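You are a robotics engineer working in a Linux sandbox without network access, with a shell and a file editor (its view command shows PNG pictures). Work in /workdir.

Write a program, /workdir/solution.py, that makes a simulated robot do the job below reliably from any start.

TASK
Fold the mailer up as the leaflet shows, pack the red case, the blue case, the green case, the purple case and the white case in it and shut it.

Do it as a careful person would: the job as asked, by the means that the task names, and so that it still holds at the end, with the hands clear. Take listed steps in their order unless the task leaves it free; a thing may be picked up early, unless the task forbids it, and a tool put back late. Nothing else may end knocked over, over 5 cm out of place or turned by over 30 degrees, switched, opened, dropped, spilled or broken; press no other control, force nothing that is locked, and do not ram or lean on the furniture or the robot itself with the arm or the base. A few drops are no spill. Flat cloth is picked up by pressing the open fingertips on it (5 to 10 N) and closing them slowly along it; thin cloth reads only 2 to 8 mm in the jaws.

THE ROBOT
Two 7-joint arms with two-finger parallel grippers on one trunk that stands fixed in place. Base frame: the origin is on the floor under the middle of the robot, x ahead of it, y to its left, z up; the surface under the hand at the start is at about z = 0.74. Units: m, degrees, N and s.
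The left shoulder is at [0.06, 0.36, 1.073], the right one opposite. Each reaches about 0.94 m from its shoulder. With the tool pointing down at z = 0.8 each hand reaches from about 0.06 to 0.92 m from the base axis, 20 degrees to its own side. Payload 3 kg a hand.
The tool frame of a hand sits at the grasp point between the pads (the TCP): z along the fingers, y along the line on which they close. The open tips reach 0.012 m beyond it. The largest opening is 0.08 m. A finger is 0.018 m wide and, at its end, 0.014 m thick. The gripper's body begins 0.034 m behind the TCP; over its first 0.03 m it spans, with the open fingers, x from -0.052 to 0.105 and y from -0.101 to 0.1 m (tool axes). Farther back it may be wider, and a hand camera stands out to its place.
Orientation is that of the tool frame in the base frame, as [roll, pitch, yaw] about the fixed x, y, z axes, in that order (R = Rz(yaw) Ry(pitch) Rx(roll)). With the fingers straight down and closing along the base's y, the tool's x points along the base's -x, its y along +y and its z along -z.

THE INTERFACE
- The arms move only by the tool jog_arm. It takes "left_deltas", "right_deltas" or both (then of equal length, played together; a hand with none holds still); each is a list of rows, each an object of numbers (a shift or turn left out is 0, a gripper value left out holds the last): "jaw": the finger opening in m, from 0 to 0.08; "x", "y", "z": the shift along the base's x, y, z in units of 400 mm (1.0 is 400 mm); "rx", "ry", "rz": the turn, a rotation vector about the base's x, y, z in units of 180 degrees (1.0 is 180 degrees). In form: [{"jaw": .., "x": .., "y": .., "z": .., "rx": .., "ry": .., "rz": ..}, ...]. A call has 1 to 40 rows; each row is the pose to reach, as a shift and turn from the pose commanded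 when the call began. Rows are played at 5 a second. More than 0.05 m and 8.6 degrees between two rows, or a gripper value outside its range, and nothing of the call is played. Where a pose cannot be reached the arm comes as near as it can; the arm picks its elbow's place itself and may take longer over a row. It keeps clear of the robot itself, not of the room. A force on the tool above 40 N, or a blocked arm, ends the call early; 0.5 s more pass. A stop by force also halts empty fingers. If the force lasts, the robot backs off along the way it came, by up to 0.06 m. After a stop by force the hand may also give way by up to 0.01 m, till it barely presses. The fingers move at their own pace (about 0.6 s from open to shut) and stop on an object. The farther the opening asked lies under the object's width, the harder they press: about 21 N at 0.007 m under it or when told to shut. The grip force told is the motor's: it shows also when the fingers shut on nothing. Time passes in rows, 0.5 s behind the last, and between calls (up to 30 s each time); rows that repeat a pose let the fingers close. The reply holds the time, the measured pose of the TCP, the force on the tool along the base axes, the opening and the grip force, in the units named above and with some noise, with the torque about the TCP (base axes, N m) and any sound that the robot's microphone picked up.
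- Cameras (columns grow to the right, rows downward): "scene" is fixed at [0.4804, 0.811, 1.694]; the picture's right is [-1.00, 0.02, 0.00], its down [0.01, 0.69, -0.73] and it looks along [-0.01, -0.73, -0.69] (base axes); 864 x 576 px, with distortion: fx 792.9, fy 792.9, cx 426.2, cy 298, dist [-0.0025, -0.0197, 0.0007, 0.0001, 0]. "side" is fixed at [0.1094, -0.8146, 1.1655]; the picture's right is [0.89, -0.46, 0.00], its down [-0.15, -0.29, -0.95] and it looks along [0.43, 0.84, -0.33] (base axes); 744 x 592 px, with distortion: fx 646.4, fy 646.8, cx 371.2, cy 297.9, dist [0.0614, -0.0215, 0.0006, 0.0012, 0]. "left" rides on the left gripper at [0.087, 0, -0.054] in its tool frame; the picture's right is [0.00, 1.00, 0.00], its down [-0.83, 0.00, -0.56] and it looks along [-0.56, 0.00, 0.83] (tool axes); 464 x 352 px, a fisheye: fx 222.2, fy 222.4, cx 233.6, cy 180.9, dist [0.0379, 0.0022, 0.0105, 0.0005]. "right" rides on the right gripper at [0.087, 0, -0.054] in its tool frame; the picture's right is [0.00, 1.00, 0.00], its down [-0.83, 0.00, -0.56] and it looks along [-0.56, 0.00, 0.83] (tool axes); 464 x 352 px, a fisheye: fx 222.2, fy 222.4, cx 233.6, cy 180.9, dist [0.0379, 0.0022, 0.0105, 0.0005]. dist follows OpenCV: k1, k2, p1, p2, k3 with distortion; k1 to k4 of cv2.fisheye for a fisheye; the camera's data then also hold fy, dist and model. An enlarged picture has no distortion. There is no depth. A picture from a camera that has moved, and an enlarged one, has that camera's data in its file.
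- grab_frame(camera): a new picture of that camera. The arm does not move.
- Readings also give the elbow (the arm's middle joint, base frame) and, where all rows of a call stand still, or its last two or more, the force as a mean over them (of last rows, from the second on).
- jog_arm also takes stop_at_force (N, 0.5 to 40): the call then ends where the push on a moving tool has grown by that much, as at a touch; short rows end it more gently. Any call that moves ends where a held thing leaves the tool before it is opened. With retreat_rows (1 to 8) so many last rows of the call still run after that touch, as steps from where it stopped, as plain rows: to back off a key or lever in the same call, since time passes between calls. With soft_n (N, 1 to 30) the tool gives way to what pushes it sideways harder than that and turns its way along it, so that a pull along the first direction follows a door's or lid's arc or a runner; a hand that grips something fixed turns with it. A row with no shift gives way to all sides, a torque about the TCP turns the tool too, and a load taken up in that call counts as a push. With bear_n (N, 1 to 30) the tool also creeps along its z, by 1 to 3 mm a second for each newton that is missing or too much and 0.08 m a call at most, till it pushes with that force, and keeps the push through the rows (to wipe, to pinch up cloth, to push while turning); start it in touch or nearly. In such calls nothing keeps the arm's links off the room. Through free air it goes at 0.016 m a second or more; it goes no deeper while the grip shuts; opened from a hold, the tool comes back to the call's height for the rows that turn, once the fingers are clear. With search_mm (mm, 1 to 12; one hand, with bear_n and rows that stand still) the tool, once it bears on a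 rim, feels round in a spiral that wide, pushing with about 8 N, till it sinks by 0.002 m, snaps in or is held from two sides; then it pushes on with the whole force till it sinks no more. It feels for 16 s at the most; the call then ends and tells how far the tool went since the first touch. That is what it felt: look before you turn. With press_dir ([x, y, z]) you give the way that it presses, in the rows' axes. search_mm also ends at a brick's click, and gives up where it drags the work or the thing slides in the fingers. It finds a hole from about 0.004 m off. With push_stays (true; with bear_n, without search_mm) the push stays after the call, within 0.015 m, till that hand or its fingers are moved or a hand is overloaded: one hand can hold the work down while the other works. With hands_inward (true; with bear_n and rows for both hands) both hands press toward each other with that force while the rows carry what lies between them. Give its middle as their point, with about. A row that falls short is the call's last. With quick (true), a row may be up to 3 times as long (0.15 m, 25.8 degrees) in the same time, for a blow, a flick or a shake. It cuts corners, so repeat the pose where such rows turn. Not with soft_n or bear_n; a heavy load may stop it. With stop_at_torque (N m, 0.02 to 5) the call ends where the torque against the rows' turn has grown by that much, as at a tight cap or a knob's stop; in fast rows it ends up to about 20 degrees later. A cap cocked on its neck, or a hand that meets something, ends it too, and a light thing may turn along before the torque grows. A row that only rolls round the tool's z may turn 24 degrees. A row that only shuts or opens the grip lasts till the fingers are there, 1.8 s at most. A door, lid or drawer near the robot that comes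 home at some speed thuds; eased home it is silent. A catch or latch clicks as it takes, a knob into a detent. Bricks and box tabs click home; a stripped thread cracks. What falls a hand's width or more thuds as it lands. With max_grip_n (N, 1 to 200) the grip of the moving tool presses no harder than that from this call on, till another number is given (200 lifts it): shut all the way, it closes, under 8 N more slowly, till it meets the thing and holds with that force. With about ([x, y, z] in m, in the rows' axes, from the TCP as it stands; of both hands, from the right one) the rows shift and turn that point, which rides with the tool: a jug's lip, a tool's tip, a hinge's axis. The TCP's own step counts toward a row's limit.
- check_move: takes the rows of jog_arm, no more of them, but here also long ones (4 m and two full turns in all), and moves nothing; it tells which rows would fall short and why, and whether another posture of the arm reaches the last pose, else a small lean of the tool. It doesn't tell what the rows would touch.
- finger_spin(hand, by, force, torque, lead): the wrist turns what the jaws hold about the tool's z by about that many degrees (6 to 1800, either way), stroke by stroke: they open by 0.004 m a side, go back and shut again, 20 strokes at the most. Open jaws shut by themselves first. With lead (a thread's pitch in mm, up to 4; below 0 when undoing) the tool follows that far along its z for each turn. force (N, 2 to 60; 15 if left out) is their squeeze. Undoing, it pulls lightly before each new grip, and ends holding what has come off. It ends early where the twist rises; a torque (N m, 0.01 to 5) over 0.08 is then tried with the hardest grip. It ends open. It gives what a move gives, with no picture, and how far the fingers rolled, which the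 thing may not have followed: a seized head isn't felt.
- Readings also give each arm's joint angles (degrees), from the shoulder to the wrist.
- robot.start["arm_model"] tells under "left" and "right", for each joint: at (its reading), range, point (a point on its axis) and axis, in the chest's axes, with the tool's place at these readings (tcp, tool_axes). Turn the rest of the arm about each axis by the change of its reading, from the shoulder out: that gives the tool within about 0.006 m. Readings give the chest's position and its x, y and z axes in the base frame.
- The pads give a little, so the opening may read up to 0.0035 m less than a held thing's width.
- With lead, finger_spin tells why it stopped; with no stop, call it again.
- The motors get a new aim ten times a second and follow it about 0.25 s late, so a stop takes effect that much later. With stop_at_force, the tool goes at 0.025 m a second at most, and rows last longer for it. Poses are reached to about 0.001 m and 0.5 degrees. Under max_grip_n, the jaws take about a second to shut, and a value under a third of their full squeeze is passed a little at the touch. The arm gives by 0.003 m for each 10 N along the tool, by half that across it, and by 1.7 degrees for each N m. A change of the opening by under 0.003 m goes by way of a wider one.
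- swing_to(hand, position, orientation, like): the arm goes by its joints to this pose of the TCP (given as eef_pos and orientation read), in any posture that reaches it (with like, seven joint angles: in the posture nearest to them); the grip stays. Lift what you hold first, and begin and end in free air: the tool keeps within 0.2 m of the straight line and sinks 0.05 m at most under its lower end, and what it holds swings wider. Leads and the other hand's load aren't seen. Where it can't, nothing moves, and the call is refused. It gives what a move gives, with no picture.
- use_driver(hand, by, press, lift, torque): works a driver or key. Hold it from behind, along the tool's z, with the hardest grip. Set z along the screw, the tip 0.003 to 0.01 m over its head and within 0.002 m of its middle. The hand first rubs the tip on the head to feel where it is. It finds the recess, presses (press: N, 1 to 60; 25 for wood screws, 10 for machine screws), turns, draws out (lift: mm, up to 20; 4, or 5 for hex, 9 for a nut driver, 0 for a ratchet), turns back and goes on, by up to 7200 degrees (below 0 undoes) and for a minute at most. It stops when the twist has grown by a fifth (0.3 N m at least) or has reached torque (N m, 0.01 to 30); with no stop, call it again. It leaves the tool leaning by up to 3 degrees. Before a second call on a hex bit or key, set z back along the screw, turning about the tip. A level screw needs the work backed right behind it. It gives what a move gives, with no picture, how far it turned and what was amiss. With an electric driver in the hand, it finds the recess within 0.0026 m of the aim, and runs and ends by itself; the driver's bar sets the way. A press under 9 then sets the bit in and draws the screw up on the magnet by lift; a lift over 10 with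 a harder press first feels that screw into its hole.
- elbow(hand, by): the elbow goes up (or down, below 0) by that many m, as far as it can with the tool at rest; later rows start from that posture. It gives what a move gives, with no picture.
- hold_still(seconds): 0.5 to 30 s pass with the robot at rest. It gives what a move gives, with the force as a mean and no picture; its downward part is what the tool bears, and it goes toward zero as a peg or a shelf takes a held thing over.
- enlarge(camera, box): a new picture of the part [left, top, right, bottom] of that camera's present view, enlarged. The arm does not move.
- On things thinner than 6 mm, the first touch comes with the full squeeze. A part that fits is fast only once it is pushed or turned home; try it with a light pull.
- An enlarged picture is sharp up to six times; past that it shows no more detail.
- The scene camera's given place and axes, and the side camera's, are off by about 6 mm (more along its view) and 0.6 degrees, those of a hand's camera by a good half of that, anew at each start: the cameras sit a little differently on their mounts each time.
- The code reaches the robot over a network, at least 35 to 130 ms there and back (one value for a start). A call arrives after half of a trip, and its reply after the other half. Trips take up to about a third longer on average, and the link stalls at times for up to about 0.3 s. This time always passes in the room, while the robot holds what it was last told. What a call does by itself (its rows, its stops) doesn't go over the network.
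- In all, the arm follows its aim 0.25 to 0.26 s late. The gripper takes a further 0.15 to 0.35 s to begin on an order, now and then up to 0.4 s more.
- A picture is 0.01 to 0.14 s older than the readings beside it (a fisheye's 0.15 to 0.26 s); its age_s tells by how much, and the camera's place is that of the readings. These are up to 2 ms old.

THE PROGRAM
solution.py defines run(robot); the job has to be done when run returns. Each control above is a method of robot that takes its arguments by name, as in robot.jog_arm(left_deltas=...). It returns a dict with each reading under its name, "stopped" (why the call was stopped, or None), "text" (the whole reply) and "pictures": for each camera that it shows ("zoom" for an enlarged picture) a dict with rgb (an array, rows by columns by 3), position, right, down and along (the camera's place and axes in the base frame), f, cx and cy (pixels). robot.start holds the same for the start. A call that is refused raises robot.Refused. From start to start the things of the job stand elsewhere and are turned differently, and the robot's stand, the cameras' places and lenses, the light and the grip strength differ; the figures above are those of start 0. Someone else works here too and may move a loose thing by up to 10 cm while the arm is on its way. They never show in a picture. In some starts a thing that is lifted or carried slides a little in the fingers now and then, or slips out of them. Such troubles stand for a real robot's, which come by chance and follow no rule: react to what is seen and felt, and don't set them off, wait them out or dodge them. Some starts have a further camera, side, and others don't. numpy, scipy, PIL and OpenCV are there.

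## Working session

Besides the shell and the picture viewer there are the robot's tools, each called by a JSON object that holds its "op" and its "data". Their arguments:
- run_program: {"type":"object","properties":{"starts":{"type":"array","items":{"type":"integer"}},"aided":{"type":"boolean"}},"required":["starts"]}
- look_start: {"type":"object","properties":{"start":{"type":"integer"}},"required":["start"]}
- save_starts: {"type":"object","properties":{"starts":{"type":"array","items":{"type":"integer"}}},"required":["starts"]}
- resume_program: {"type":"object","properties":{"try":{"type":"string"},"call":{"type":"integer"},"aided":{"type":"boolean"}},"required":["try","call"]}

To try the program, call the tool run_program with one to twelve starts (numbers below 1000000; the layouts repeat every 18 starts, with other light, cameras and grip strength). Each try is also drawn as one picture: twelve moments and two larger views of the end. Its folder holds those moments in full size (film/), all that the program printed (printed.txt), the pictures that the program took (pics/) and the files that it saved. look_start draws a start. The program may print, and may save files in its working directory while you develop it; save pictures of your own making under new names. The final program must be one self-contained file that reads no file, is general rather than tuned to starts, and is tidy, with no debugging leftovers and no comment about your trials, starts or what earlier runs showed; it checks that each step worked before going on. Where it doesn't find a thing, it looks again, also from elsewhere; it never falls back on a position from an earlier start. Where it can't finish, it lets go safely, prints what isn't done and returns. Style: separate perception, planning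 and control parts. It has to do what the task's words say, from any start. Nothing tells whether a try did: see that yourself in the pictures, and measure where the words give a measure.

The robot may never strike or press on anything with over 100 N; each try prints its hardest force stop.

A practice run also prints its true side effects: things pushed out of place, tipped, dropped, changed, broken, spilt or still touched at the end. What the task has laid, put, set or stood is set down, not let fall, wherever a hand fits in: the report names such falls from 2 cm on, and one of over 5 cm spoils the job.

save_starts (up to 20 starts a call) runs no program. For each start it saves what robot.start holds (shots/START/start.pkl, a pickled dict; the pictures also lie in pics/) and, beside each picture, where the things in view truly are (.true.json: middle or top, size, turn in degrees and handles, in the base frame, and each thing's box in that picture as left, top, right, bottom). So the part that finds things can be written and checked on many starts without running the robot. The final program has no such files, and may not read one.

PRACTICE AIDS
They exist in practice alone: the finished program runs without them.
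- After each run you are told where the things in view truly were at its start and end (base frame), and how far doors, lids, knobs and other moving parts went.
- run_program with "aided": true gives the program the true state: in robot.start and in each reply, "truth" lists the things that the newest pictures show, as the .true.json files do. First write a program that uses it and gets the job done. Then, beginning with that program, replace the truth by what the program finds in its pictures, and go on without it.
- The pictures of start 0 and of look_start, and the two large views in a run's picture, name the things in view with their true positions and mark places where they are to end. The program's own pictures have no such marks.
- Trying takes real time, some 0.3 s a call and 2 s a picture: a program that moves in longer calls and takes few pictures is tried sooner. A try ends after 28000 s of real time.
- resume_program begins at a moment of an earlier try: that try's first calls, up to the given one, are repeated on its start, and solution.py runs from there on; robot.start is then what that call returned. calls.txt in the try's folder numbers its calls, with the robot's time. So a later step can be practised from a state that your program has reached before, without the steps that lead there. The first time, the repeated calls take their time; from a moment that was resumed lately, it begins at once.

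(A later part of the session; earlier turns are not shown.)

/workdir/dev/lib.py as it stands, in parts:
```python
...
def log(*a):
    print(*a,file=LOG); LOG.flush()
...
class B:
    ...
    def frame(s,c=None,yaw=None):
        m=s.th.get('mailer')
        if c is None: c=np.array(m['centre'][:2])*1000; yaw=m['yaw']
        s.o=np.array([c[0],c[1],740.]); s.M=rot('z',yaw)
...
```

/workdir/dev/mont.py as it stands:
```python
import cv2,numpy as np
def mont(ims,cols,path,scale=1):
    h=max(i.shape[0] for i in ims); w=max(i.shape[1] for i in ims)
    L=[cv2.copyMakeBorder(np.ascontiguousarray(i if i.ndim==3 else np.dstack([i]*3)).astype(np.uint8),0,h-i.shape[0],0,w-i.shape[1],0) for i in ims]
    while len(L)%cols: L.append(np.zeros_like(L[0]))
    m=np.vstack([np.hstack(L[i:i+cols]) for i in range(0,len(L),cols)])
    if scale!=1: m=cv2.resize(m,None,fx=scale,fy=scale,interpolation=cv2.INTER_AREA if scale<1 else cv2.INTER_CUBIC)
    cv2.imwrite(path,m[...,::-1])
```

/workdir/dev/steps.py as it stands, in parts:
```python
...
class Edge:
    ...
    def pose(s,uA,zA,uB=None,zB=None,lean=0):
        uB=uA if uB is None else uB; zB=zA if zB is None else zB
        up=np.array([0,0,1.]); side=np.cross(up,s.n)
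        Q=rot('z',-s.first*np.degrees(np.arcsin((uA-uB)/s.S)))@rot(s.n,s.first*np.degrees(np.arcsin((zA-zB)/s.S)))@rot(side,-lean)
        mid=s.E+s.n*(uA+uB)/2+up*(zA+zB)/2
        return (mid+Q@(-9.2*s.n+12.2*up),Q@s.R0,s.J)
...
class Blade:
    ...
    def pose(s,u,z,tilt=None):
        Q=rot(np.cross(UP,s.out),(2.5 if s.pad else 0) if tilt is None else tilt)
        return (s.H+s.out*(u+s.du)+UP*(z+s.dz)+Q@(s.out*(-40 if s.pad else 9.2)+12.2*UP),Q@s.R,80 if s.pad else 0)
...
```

View /workdir/v/m.png

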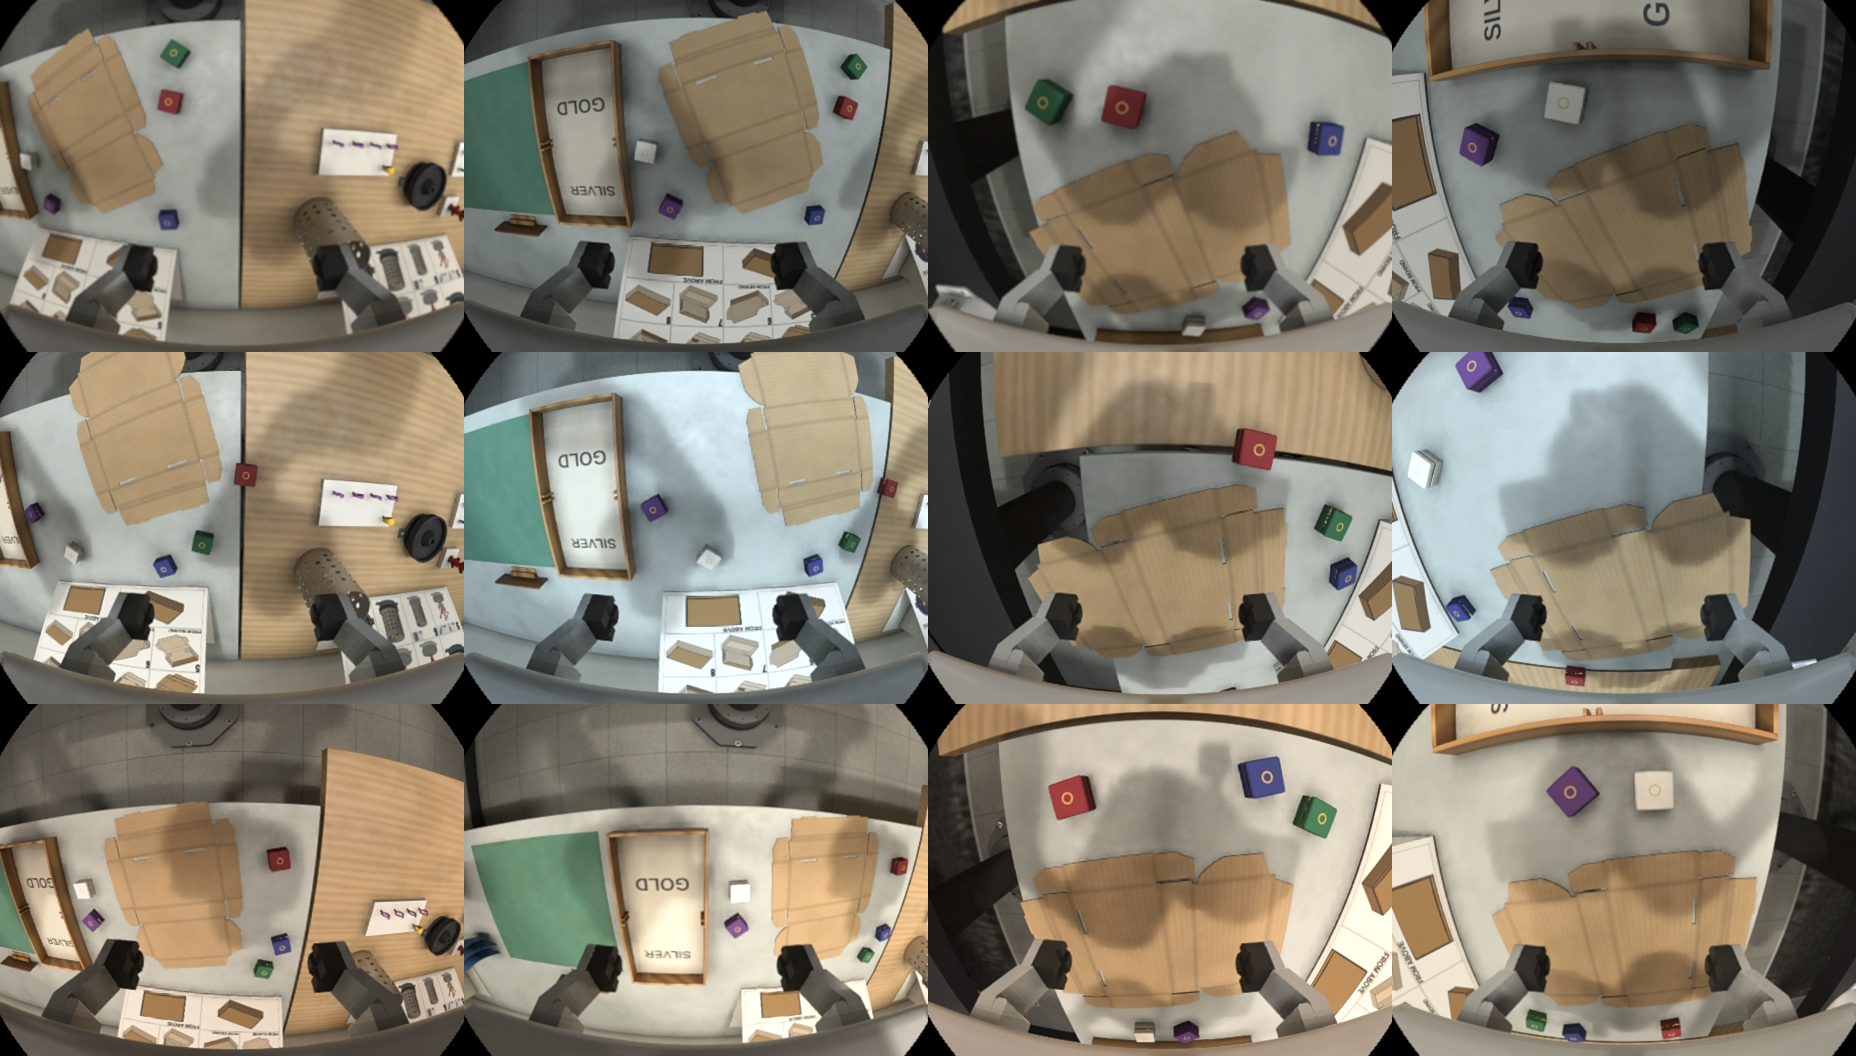

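```bash
mkdir -p /workdir/src; cd /workdir/src; cat > a_geom.py <<'EOF'
"""Folds a card mailer, packs five cases in it and shuts it.

Units are mm, degrees and N. The table frame is the robot's base frame lifted to the table top. The mailer frame has its
origin under the middle of the mailer's floor, x along its length and y toward its lid.
"""
import time
from dataclasses import dataclass, field, replace

import cv2
import numpy as np
from scipy import ndimage
from scipy.spatial.transform import Rotation

# ======================================================================================================================
# Geometry
# ======================================================================================================================

TABLE_Z = 740.0
UP = np.array([0.0, 0.0, 1.0])
AXES = {'x': (1, 0, 0), 'y': (0, 1, 0), 'z': (0, 0, 1)}


def vec(*values):
    return np.array(values, float)


def rot(axis, angle):
    """Rotation matrix about a named or given unit axis."""
    x, y, z = AXES[axis] if isinstance(axis, str) else axis
    cross = np.array([[0, -z, y], [z, 0, -x], [-y, x, 0]], float)
    angle = np.radians(angle)
    return np.eye(3) + np.sin(angle) * cross + (1 - np.cos(angle)) * cross @ cross


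def heading(angle):
    """Unit vector in a plane."""
    return vec(np.cos(np.radians(angle)), np.sin(np.radians(angle)))


def bearing(v):
    return np.degrees(np.arctan2(v[1], v[0]))


def wrap(angle, period=360.0):
    return (angle + period / 2) % period - period / 2


def rectangle(x0, x1, y0, y1):
    return np.array([(x0, y0), (x1, y0), (x1, y1), (x0, y1)], float)


def placed(points, pose):
    """Points of a plane moved to the pose (x, y, yaw)."""
    return np.asarray(points, float) @ rot('z', pose[2])[:2, :2].T + pose[:2]


def at_height(points, z):
    points = np.asarray(points, float)
    return np.concatenate([points, np.full(points.shape[:-1] + (1,), float(z))], -1)


# ======================================================================================================================
# What is known of the things
# ======================================================================================================================

CARD = 2.8              # thickness of the card
CASE_WIDTH, CASE_HEIGHT = 37.0, 26.0
CASES = ('red', 'blue', 'green', 'purple', 'white')


@dataclass
class Panel:
    """A stiff piece of the blank, drawn flat. It folds up about its hinge; `out` points from the hinge into the panel."""
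    parent: str
    hinge: tuple
    out: tuple
    outline: np.ndarray

    def rim(self, spacing=5.0):
        """Points along the outline, and the outline's direction at each."""
        points, directions = [], []
        for a, b in zip(self.outline, np.roll(self.outline, -1, 0)):
            length = np.linalg.norm(b - a)
            count = max(1, round(length / spacing))
            points += [a + (b - a) * (k + 0.5) / count for k in range(count)]
            directions += [(b - a) / length] * count
        return np.array(points), np.array(directions)


def blank_panels():
    def both(half):
        return np.array(half + [(-x, y) for x, y in half[::-1]], float)

    panels = {
        'floor': Panel('', (0, 0), (0, 1), rectangle(-96.5, 96.5, -56.5, 56.5)),
        'front wall': Panel('floor', (0, -56.5), (0, -1), rectangle(-98.5, 98.5, -93.3, -56.5)),
        'wall top': Panel('front wall', (0, -93.3), (0, -1), rectangle(-98.5, 98.5, -100.5, -93.3)),
        'inner wall': Panel('wall top', (0, -100.5), (0, -1),
                            both([(94.5, -100.5), (94.5, -135.5), (70, -135.5), (70, -138.5), (36, -138.5), (36, -135.5)])),
        'back wall': Panel('floor', (0, 56.5), (0, 1), rectangle(-96.5, 96.5, 56.5, 94)),
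        'lid': Panel('back wall', (0, 94), (0, 1), rectangle(-91.8, 91.8, 94, 197.3)),
        'flap': Panel('lid', (0, 197.3), (0, 1), both([(87, 197.3), (76, 225.5)])),
    }
    wing = [(91.8, 100), (103, 104), (109, 111), (116, 121), (122, 132), (122, 179), (91.8, 190)]
    for s in (1, -1):
        flip = vec(s, 1)
        side = f'side{s:+}'
        panels[side] = Panel('floor', (96.5 * s, 0), (s, 0), rectangle(96.5, 134, -53.5, 53.5) * flip)
        panels[f'front ear{s:+}'] = Panel(side, (0, -53.5), (0, -1), rectangle(100, 132.5, -100.5, -53.5) * flip)
        panels[f'back ear{s:+}'] = Panel(side, (0, 53.5), (0, 1), rectangle(100, 132.5, 53.5, 97.3) * flip)
        panels[f'wing{s:+}'] = Panel('lid', (91.8 * s, 0), (s, 0), np.array(wing) * flip)
    return panels


PANELS = blank_panels()


@dataclass
class Mailer:
    """Where the mailer lies (x, y, yaw) and how far its panels are folded."""
    pose: np.ndarray
    folds: dict = field(default_factory=dict)

    def moved(self, pose=None, folds=None):
        return Mailer(self.pose if pose is None else np.array(pose, float), {**self.folds, **(folds or {})})

    def frames(self):
        """For each panel, the turn and shift that take its flat drawing into the table frame."""
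        frames = {'': (rot('z', self.pose[2]), vec(self.pose[0], self.pose[1], 0))}
        for name, panel in PANELS.items():
            turn, shift = frames[panel.parent]
            if self.folds.get(name):
                fold = rot((panel.out[1], -panel.out[0], 0), self.folds[name])
                pivot = vec(*panel.hinge, CARD / 2)
                turn, shift = turn @ fold, shift + turn @ (pivot - fold @ pivot)
            frames[name] = turn, shift
        return frames

    def faces(self):
        """For each panel, the corners of its lower and upper face in the table frame."""
        frames = self.frames()
        return {name: [at_height(panel.outline, z) @ frames[name][0].T + frames[name][1] for z in (0, CARD)]
                for name, panel in PANELS.items()}
EOF
cat > b_see.py <<'EOF'


# ======================================================================================================================
# Perception
# ======================================================================================================================

def sample(image, pixels, border=0.0):
    """Values of an image at the given (column, row) places."""
    pixels = np.asarray(pixels, np.float32)
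    grid = pixels.reshape(-1, pixels.shape[-2], 2)
    values = cv2.remap(image, grid, None, cv2.INTER_LINEAR, borderMode=cv2.BORDER_CONSTANT, borderValue=(border,) * 3)
    return values.reshape(pixels.shape[:-1] + image.shape[2:])


class View:
    """One picture of a hand camera, with the camera's place in the table frame."""

    def __init__(self, hand, picture, opening, mount, grey=None):
        self.hand, self.picture, self.mount = hand, picture, mount
        self.place = np.array(picture['position']) * 1000 - TABLE_Z * UP
        self.axes = np.array([picture[key] for key in ('right', 'down', 'along')]).T
        self.rgb = picture['rgb'].astype(np.float32)
        self.clear = self._clear_of_hand(opening)
        self.balance(self._commonest_grey() if grey is None else grey)

    def balance(self, grey):
        """Takes the camera's colour cast out; `grey` is the table's colour."""
        self.grey = grey
        self.colour = self.rgb / grey.astype(np.float32)
        red, green, blue = np.moveaxis(self.colour, -1, 0)
        self.light = (red + green + blue) / 3
        self.brown = (red - blue) / (self.light + 20)
        self.card = (self.brown > 0.2) & (green > blue) & (green > 0.6 * red) & (red > green)

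    def _commonest_grey(self):
        rgb = cv2.blur(self.rgb, (3, 3))[self.clear]
        tint = np.log(rgb[:, [0, 2]] + 1) - np.log(rgb[:, [1]] + 1)
        pale = (rgb.min(1) > 60) & (rgb.max(1) < 250) & (abs(tint[:, 0] - tint[:, 1]) < 0.25) & (abs(tint).max(1) < 0.2)
        red, blue = np.exp(np.median(tint[pale], 0)) if pale.any() else (1, 1)
        return vec(red, 1, blue)

    def _pixels(self, local):
        """Fisheye projection of points in the camera's axes."""
        picture = self.picture
        radius = np.hypot(local[..., 0], local[..., 1]) + 1e-9
        angle = np.arctan2(radius, local[..., 2])
        scale = angle * np.polyval([*picture['dist'][::-1], 1], np.minimum(angle, 1.5) ** 2) / radius
        return local[..., :2] * scale[..., None] * (picture['f'], picture['fy']) + (picture['cx'], picture['cy'])

    def project(self, points, mount=None):
        """Pixels of points in the table frame. The mount is the camera's shift and turn from its given place."""
        mount = self.mount if mount is None else mount
        turn = Rotation.from_rotvec(mount[3:], degrees=True).as_matrix()
        return self._pixels(((points - self.place) @ self.axes - mount[:3]) @ turn)

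    def _clear_of_hand(self, opening):
        """Pixels that show the room rather than the lens's rim, the fingers or the gripper's body."""
        height, width = self.rgb.shape[:2]
        rows, columns = np.mgrid[:height, :width]
        clear = (np.hypot(columns - self.picture['cx'], rows - self.picture['cy']) < 1.02 * self.picture['f']).astype(np.uint8)
        to_camera = np.array([(0, 1, 0), (-0.827, 0, -0.563), (-0.563, 0, 0.827)]).T
        parts = [[(40, y, z) for y in (-200, 200) for z in (-50, -29)]]
        for s in (1, -1):
            parts += [[(x, s * (opening / 2 + y), z) for x in (-14, 14) for y in (-4, 19) for z in (-10, 16)],
                      [(x, s * (opening / 2 + y), z) for x in (-14, 16) for y, z in ((-4, -8), (22, -2), (0, -36), (44, -36))]]
        for corners in np.array(parts[0])[None], *np.array(parts[1:])[:, None]:
            corners = corners[0]
            share = np.linspace(0, 1, 12)[:, None, None, None]
            points = (corners[:, None] * share + corners[None] * (1 - share)).reshape(-1, 3)
            pixels = self._pixels((points - (87, 0, -54)) @ to_camera)
            if len(corners) == 4:
                continue
            cv2.fillConvexPoly(clear, cv2.convexHull(pixels.astype(np.int32)), 0)
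        clear[rows > self.picture['cy'] + self.picture['f'] * (0.66 - 0.24 * ((columns - self.picture['cx']) / self.picture['f']) ** 2)] = 0
        clear[:2] = clear[:, :2] = clear[:, -2:] = 0
        return clear.astype(bool)

    def shows(self, pixels):
        return sample(self.clear.astype(np.float32), pixels) > 0.99

    def silhouette(self, mailer, zoom=2):
        """Mask of the mailer as this camera would see it, `zoom` times finer than the picture."""
        mask = np.zeros(np.multiply(self.clear.shape, zoom), np.uint8)
        share = np.linspace(0, 1, 8, endpoint=False)[None, :, None]
        for lower, upper in mailer.faces().values():
            rings = [(face[:, None] * (1 - share) + np.roll(face, -1, 0)[:, None] * share).reshape(-1, 3) for face in (lower, upper)]
            lower, upper = np.round(((self.project(np.array(rings)) + 0.5) * zoom - 0.5) * 8).astype(np.int32)
            strips = np.stack([lower, np.roll(lower, -1, 0), np.roll(upper, -1, 0), upper], 1)
            for polygons in [lower], [upper], strips[::2], strips[1::2]:
                cv2.fillPoly(mask, list(polygons), 1, shift=3)
        return mask


class Grid:
    """A top view of a part of the table: rows go along x, columns along y."""

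    def __init__(self, low, high, cell):
        self.low, self.cell = np.array(low, float), cell
        self.shape = tuple(np.ceil((np.array(high) - self.low) / cell).astype(int))
        self.points = np.moveaxis(np.mgrid[:self.shape[0], :self.shape[1]], 0, -1) * cell + self.low

    def mask(self, polygons):
        mask = np.zeros(self.shape, np.uint8)
        for polygon in polygons:
            cv2.fillPoly(mask, [np.round((polygon[:, :2] - self.low)[:, ::-1] / self.cell * 8).astype(np.int32)], 1, shift=3)
        return mask.astype(bool)

    def value(self, image, points):
        return ndimage.map_coordinates(image, np.moveaxis((points - self.low) / self.cell, -1, 0), order=1, mode='nearest')


def search_mailer(views, guess, turns):
    """Rough search of the whole table for the card's shape, trying the guess turned by each of `turns`."""
    grid = Grid((150, -600), (1100, 600), 4.0)
    seen = []
    for view in views:
        pixels = view.project(at_height(grid.points, CARD))
        seen.append((view, pixels, (sample(view.card.astype(np.float32), pixels) - 0.5) * view.shows(pixels)))
    best = -np.inf, guess
    for turn in turns:
        trial = guess.moved(guess.pose + (0, 0, turn))
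        score = 0
        for view, pixels, evidence in seen:
            if trial.folds:
                shape = sample(view.silhouette(trial, 1), pixels).astype(np.float32)
            else:
                shape = grid.mask([faces[0] for faces in trial.faces().values()]).astype(np.float32)
            template = 2 * shape - cv2.dilate(shape, np.ones((13, 13)))
            score = score + np.fft.irfft2(np.fft.rfft2(evidence) * np.conj(np.fft.rfft2(template)), grid.shape)
        peak = np.unravel_index(np.argmax(score), grid.shape)
        if score[peak] > best[0]:
            shift = wrap(np.array(peak), np.array(grid.shape)) * grid.cell
            best = score[peak], trial.moved(trial.pose + (*shift, 0))
    return best[1]


class Rims:
    """Points along the edges of both faces of all panels."""

    def __init__(self):
        self.parts = {}
        for name, panel in PANELS.items():
            points, directions = panel.rim()
            self.parts[name] = np.concatenate([[at_height(points + step * directions, z) for step in (0, 1)] for z in (0, CARD)], 1)
        self.owner = np.concatenate([[name] * part.shape[1] for name, part in self.parts.items()])

    def of(self, mailer):
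        """The points in the table frame, and as many again 1 mm farther along their edges."""
        frames = mailer.frames()
        return np.concatenate([part @ frames[name][0].T + frames[name][1] for name, part in self.parts.items()], 1)


RIMS = Rims()


def match_edges(view, mailer, reach):
    """Pairs the points on the mailer's expected outline with the card's edge in the picture, up to `reach` pixels off.

    Returns the points' numbers, the outline's normals, the edge's pixels, and how many points should have shown."""
    pixels, ahead = view.project(RIMS.of(mailer))
    along = (ahead - pixels) / (np.linalg.norm(ahead - pixels, axis=1, keepdims=True) + 1e-9)
    normals = along[:, ::-1] * (1, -1)
    mask = view.silhouette(mailer)

    def covered(offsets):
        return sample(mask, (pixels[:, None] + normals[:, None] * np.array(offsets)[:, None] + 0.5) * 2 - 0.5) > 0

    normals[covered([1.0])[:, 0]] *= -1
    inner, outer = covered([-0.8, -2.5]), covered([0.9, 2, 3.5, 5])
    offsets = np.arange(-reach - 2, reach + 2.1, 0.5)
    lines = pixels[:, None] + normals[:, None] * offsets[:, None]
    usable = np.flatnonzero(inner.all(1) & ~outer.any(1) & view.shows(lines[:, abs(offsets) < 4]).all(1))
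    if not len(usable):
        return usable, normals[usable], pixels[usable], 0
    lines, normals = lines[usable], normals[usable]
    brown = sum(sample(view.brown, lines + along[usable, None] * k) for k in (-1, 0, 1)) / 3
    drop = -ndimage.gaussian_filter1d(brown, 1.5, axis=1, order=1)
    inside, outside = np.roll(brown, 4, 1), np.roll(brown, -4, 1)
    good = (inside > 0.2) & (inside < 0.95) & (abs(outside) < 0.2) & (abs(offsets) <= reach) & view.shows(lines)
    merit = np.where(good, drop * (1 - 0.5 * (offsets / reach) ** 2), 0)
    rows, peak = np.arange(len(usable)), np.clip(merit.argmax(1), 1, len(offsets) - 2)
    before, top, after = (drop[rows, peak + k] for k in (-1, 0, 1))
    fine = np.clip((after - before) / (2 * np.maximum(2 * top - before - after, 1e-6)), -1, 1)
    edges = lines[rows, peak] + normals * fine[:, None] * 0.5
    found = merit[rows, peak] > 0.015
    return usable[found], normals[found], edges[found], len(usable)


@dataclass
class Fit:
    mailer: Mailer
    mounts: dict
    matched: float          # share of the expected outline that was found in its place
    spread: np.ndarray      # standard deviations of x, y and yaw


def fit_mailer(views, guess, loose=None, calibrate=False, reaches=(12, 8, 5, 3, 3)):
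    """Fits the mailer's outline to the pictures. `loose` tells for each uncertain fold how far off it may be.

    With `calibrate`, the cameras' mounts are fitted too."""
    loose = loose or {}
    hands = sorted({view.hand for view in views}) if calibrate else []
    mounts = {view.hand: view.mount for view in views}
    prior = np.concatenate([guess.pose, [guess.folds.get(name, 0) for name in loose], np.zeros(6 * len(hands)), [0]])
    leeway = np.concatenate([[30, 30, 15], list(loose.values()), *[[3, 3, 4, 0.4, 0.4, 0.4]] * len(hands), [0.2]])

    def unpack(x):
        fitted = x[3 + len(loose):-1].reshape(-1, 6)
        return guess.moved(x[:3], dict(zip(loose, x[3:]))), {**mounts, **dict(zip(hands, fitted))}

    def misfit(x, matches):
        mailer, mount = unpack(x)
        points = RIMS.of(mailer)[0]
        return np.concatenate([((view.project(points[index], mount[view.hand]) - edges) * normals).sum(1) + x[-1]
                               for view, (index, normals, edges, _) in zip(views, matches)])

    x = prior.copy()
    for reach in reaches:
        mailer, mount = unpack(x)
        for view in views:
            view.mount = mount[view.hand]
        matches = [match_edges(view, mailer, reach) for view in views]
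        errors = misfit(x, matches)
        slopes = np.stack([(misfit(x + 0.01 * step, matches) - errors) / 0.01 for step in np.eye(len(x))], 1)
        step = np.zeros(len(x))
        for width in np.geomspace(reach, reach / 4, 5):
            weights = 0.3 / (1 + ((errors + slopes @ step) / width) ** 2) ** 2
            normal = slopes.T * weights @ slopes + np.diag(leeway ** -2.0)
            step = -np.linalg.solve(normal, slopes.T * weights @ errors + (x - prior) / leeway ** 2)
        x = x + step
    expected = sum(match[3] for match in matches)
    errors = misfit(x, matches)
    fit = Fit(*unpack(x), (abs(errors) < 1.5).sum() / max(expected, 30), np.sqrt(np.diag(np.linalg.inv(normal))[:3]))
    fit.dbg = (matches, errors, x[-1])
    return fit
EOF
cat > ../dev/load.py <<'EOF'
import glob,pickle,sys,os
sys.path.insert(0,'/workdir/dev')
from mont import mont
exec(''.join(open(f).read() for f in sorted(glob.glob('/workdir/src/[a-e]_*.py'))))
np.set_printoptions(precision=2,suppress=True,linewidth=200)
def overlay(v,m,match=None,z=2):
    im=cv2.resize(v.picture['rgb'],None,fx=z,fy=z,interpolation=cv2.INTER_CUBIC)
    cs,_=cv2.findContours(cv2.resize(v.clear.astype(np.uint8),None,fx=z,fy=z,interpolation=0),cv2.RETR_LIST,1); cv2.drawContours(im,cs,-1,(0,0,255),1)
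    if m is not None:
        cs,_=cv2.findContours(v.silhouette(m,z),cv2.RETR_LIST,1); cv2.drawContours(im,cs,-1,(255,0,0),1)
    if match is not None:
        for e in match[2]: cv2.circle(im,tuple(np.round((e+.5)*z-.5).astype(int).tolist()),1,(0,255,0),-1)
    return im
EOF
cd ../dev; cat > t1.py <<'EOF'
from load import *
ims=[]
for s in (0,2,3,7,13,15):
    D=pickle.load(open(f'../runs/053_start{s}/data.pkl','rb')); t0=time.process_time()
    V=[View(d['cam'],d['pic'],80,np.zeros(6)) for d in D if d['cam']!='scene' and d['tag']!='turned']
    for v in V[2:]: v.balance(V[v.hand=='right'].grey)
    m=[t for t in D[1]['truth'] if t['name']=='mailer'][0]; T=np.array([m['centre'][0]*1000,m['centre'][1]*1000,m['yaw']])
    g=search_mailer(V[:2],Mailer(vec(600,0,0)),range(-180,180,6)); t1=time.process_time()
    f0=fit_mailer(V[:2],g)
    f4=fit_mailer(V[:4],f0.mailer,calibrate=True); t2=time.process_time()
    f=fit_mailer(V,f0.mailer,calibrate=True)
    print(s,g.pose-T,f0.mailer.pose-T,'%.2f'%f0.matched,f4.mailer.pose-T,f4.spread,f.mailer.pose-T,f.spread,'%.2f %.2f b%.2f'%(f.matched,np.median(abs(f.dbg[1])),f.dbg[2]),'t %.1f %.1f'%(t1-t0,t2-t1))
    print('    ',f4.mounts,'\n    ',f.mounts)
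    if s==7: ims=[overlay(v,f.mailer,mt) for v,mt in zip(V,f.dbg[0])][2:]
mont(ims,2,'../v/m.png')
EOF
python3 t1.py
```

```text
0 [ 3. -2.  3.] [-3.85 -3.05 -0.05] 0.68 [-1.11  0.6  -0.15] [0.47 0.36 0.13] [-1.1   0.65 -0.21] [0.25 0.24 0.1 ] 0.89 0.25 b-0.36 t 0.7 0.5
     {'left': array([-0.04, -1.82, -0.59,  0.08, -0.17,  0.42]), 'right': array([ 1.84, -0.7 ,  0.85, -0.36,  0.2 ,  0.24])} 
     {'left': array([ 0.5 , -1.99, -0.61,  0.06, -0.24,  0.4 ]), 'right': array([ 2.57, -0.35,  0.9 , -0.3 ,  0.09,  0.29])}
2 [ 1.  1. -1.] [-0.42 -0.33 -0.19] 0.88 [ 1.26  0.35 -0.47] [0.44 0.36 0.13] [ 0.56  0.5  -0.59] [0.21 0.23 0.09] 0.89 0.27 b-0.34 t 0.9 0.6
     {'left': array([-1.39, -0.55, -0.29, -0.35,  0.08,  0.38]), 'right': array([ 1.78, -3.57,  4.4 , -0.18, -0.03,  0.41])} 
     {'left': array([-1.85, -0.01, -0.21, -0.24,  0.08,  0.48]), 'right': array([ 3.21, -1.97,  3.78,  0.09, -0.21,  0.38])}
3 [0. 0. 3.] [-2.07 -2.24 -0.25] 0.71 [-0.38 -0.47 -0.39] [0.46 0.4  0.12] [-0.84 -0.31 -0.4 ] [0.27 0.27 0.1 ] 0.85 0.30 b-0.24 t 1.0 0.7
     {'left': array([ 2.24,  1.36, -0.79, -0.02, -0.2 , -0.24]), 'right': array([ 0.22, -0.52, -1.38, -0.08,  0.24,  0.19])} 
     {'left': array([ 0.83,  1.9 , -0.87,  0.09, -0.05, -0.13]), 'right': array([ 1.78,  0.33, -1.62,  0.05,  0.08,  0.16])}
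7 [-10.  -6.  -1.] [-7.98 -6.09 -0.7 ] 0.63 [-0.07  0.42 -0.55] [0.45 0.46 0.19] [-0.3   0.61 -0.32] [0.28 0.3  0.13] 0.86 0.32 b-0.33 t 0.8 0.6
     {'left': array([ 4.03,  5.21,  5.6 , -0.22,  0.26,  0.01]), 'right': array([-0.27, -1.52, -1.23, -0.26,  0.1 ,  0.12])} 
     {'left': array([ 4.99,  5.74,  5.6 , -0.09,  0.13, -0.27]), 'right': array([-2.34, -0.01, -0.51, -0.13,  0.35,  0.05])}
13 [-7.  3. -1.] [-5.28  1.84  0.24] 0.85 [-0.26 -0.41 -0.11] [0.44 0.45 0.18] [-0.41 -0.33 -0.09] [0.22 0.25 0.11] 0.89 0.23 b-0.26 t 0.7 0.6
     {'left': array([-0.81,  3.55, -2.22, -0.52,  0.03, -0.09]), 'right': array([-2.07,  0.91,  0.31, -0.33, -0.05,  0.33])} 
     {'left': array([-1.37,  3.83, -2.15, -0.45,  0.08, -0.12]), 'right': array([-2.42,  1.03,  0.71, -0.31,  0.02,  0.33])}
15 [-4. -4.  0.] [-10.41  -2.64   0.37] 0.59 [-0.92 -1.84  0.42] [0.45 0.37 0.13] [-0.93 -1.53  0.57] [0.26 0.26 0.1 ] 0.87 0.32 b-0.35 t 0.9 0.7
     {'left': array([ 1.39,  4.12,  1.79, -0.6 ,  0.  , -0.09]), 'right': array([ 1.48, -3.93, -0.34, -0.31,  0.17, -0.24])} 
     {'left': array([ 0.28,  4.05,  1.71, -0.58,  0.2 , -0.19]), 'right': array([-1.29, -3.73,  0.04, -0.3 ,  0.55, -0.24])}
```

View /workdir/v/m.png

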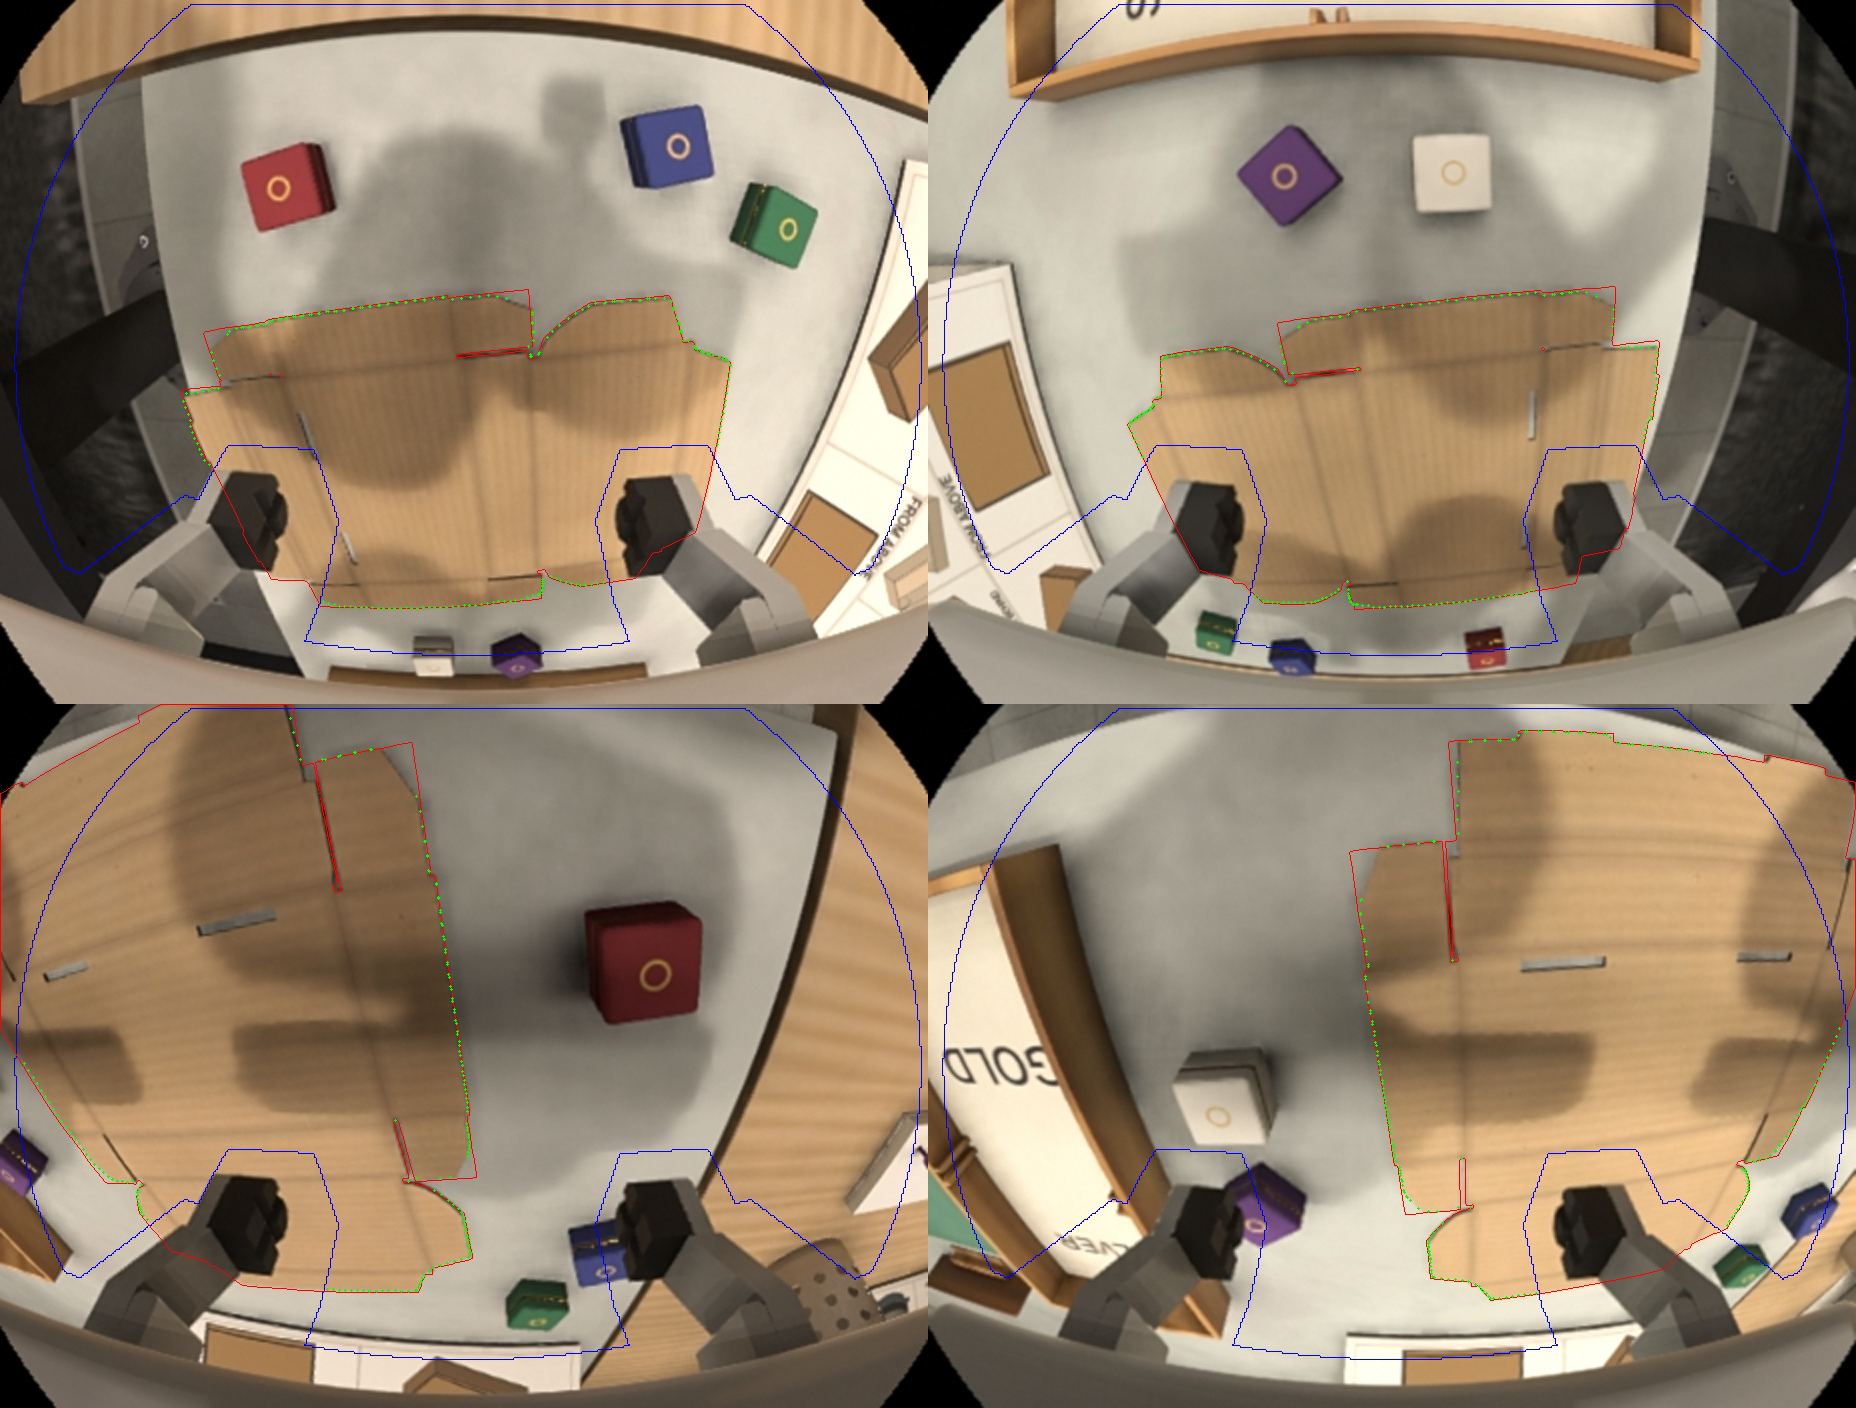

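```bash
cd /workdir/dev; cat > t2.py <<'EOF'
from load import *
import collections
res=collections.defaultdict(list); acc=0; wsum=0
g=Grid((-145,0),(232,142),0.3)
for s in (0,2,3,7,13,15):
    D=pickle.load(open(f'../runs/053_start{s}/data.pkl','rb'))
    V=[View(d['cam'],d['pic'],80,np.zeros(6)) for d in D if d['cam']!='scene' and d['tag']!='turned']
    for v in V[2:]: v.balance(V[v.hand=='right'].grey)
    f=fit_mailer(V,search_mailer(V[:2],Mailer(vec(600,0,0)),range(-180,180,6)),calibrate=True)
    for v in V[2:]:
        for sg in (1,-1):
            P=at_height(placed(g.points[...,::-1]*(sg,1),f.mailer.pose),2.8); px=v.project(P)
            d=P-v.place; w=v.shows(px)*(abs(d[...,2])/np.linalg.norm(d,axis=-1))**12/np.linalg.norm(d,axis=-1)**2
            acc=acc+w*sample(v.brown,px); wsum=wsum+w
im=acc/(wsum+1e-20); im=np.clip(im*400,0,255).astype(np.uint8); im=np.dstack([im]*3)
for p in PANELS.values(): cv2.polylines(im,[np.round((p.outline[:,::-1]-g.low)[:,::-1]/g.cell*8).astype(np.int32)],True,(255,0,0),1,shift=3)
cv2.imwrite('../v/m.png',np.ascontiguousarray(im.transpose(1,0,2)[::-1,:,::-1]))
b=acc/(wsum+1e-20)
def ex(y,x0=70):
    r=b[int(round((y+145)/.3))]; i=int(x0/.3); k=i+np.flatnonzero(r[i:]>.27).max(); return round(k*.3+.15,1)
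def ey(x,y0,y1):
    r=b[:,int(round(x/.3))]; ys=np.arange(len(r))*.3-145; m=(ys>min(y0,y1))&(ys<max(y0,y1))&(r>.27); return round((ys[m].max()+.15 if y1>y0 else ys[m].min()-.15),1)
print([(y,ex(y)) for y in (-133,-125,-115,-105,-98,-94,-90,-85,-80,-70,-60,-40,0,40,60,70,75,80,85,90,95,105,110,115,120,125,130,135,150,170,178,182,186,192,196,200,210,220,224)])
print([(x,ey(x,-80,-144)) for x in (10,25,50,60,80,90,104,110,118,122)],[(x,ey(x,60,99)) for x in (108,112,118,122)],[(x,ey(x,150,231)) for x in (10,40,70,95,105,115)])
EOF
python3 t2.py
```

```text
[(-133, np.float64(91.4)), (-125, np.float64(92.0)), (-115, np.float64(92.6)), (-105, np.float64(93.4)), (-98, np.float64(122.8)), (-94, np.float64(124.6)), (-90, np.float64(126.4)), (-85, np.float64(129.2)), (-80, np.float64(131.2)), (-70, np.float64(131.6)), (-60, np.float64(131.6)), (-40, np.float64(133.4)), (0, np.float64(133.0)), (40, np.float64(133.0)), (60, np.float64(131.0)), (70, np.float64(131.0)), (75, np.float64(131.2)), (80, np.float64(129.8)), (85, np.float64(127.4)), (90, np.float64(125.0)), (95, np.float64(122.6)), (105, np.float64(102.2)), (110, np.float64(107.2)), (115, np.float64(111.8)), (120, np.float64(114.4)), (125, np.float64(117.4)), (130, np.float64(119.8)), (135, np.float64(121.0)), (150, np.float64(121.0)), (170, np.float64(121.0)), (178, np.float64(120.2)), (182, np.float64(111.4)), (186, np.float64(102.2)), (192, np.float64(93.4)), (196, np.float64(92.2)), (200, np.float64(86.0)), (210, np.float64(82.0)), (220, np.float64(77.6)), (224, np.float64(74.9))]
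[(10, np.float64(-134.6)), (25, np.float64(-134.6)), (50, np.float64(-137.6)), (60, np.float64(-137.6)), (80, np.float64(-134.4)), (90, np.float64(-134.4)), (104, np.float64(-99.9)), (110, np.float64(-99.9)), (118, np.float64(-99.9)), (122, np.float64(-99.0))] [(108, np.float64(96.6)), (112, np.float64(96.6)), (118, np.float64(96.6)), (122, np.float64(95.4))] [(10, np.float64(224.4)), (40, np.float64(224.2)), (70, np.float64(224.2)), (95, np.float64(188.5)), (105, np.float64(184.5)), (115, np.float64(180.6))]
```

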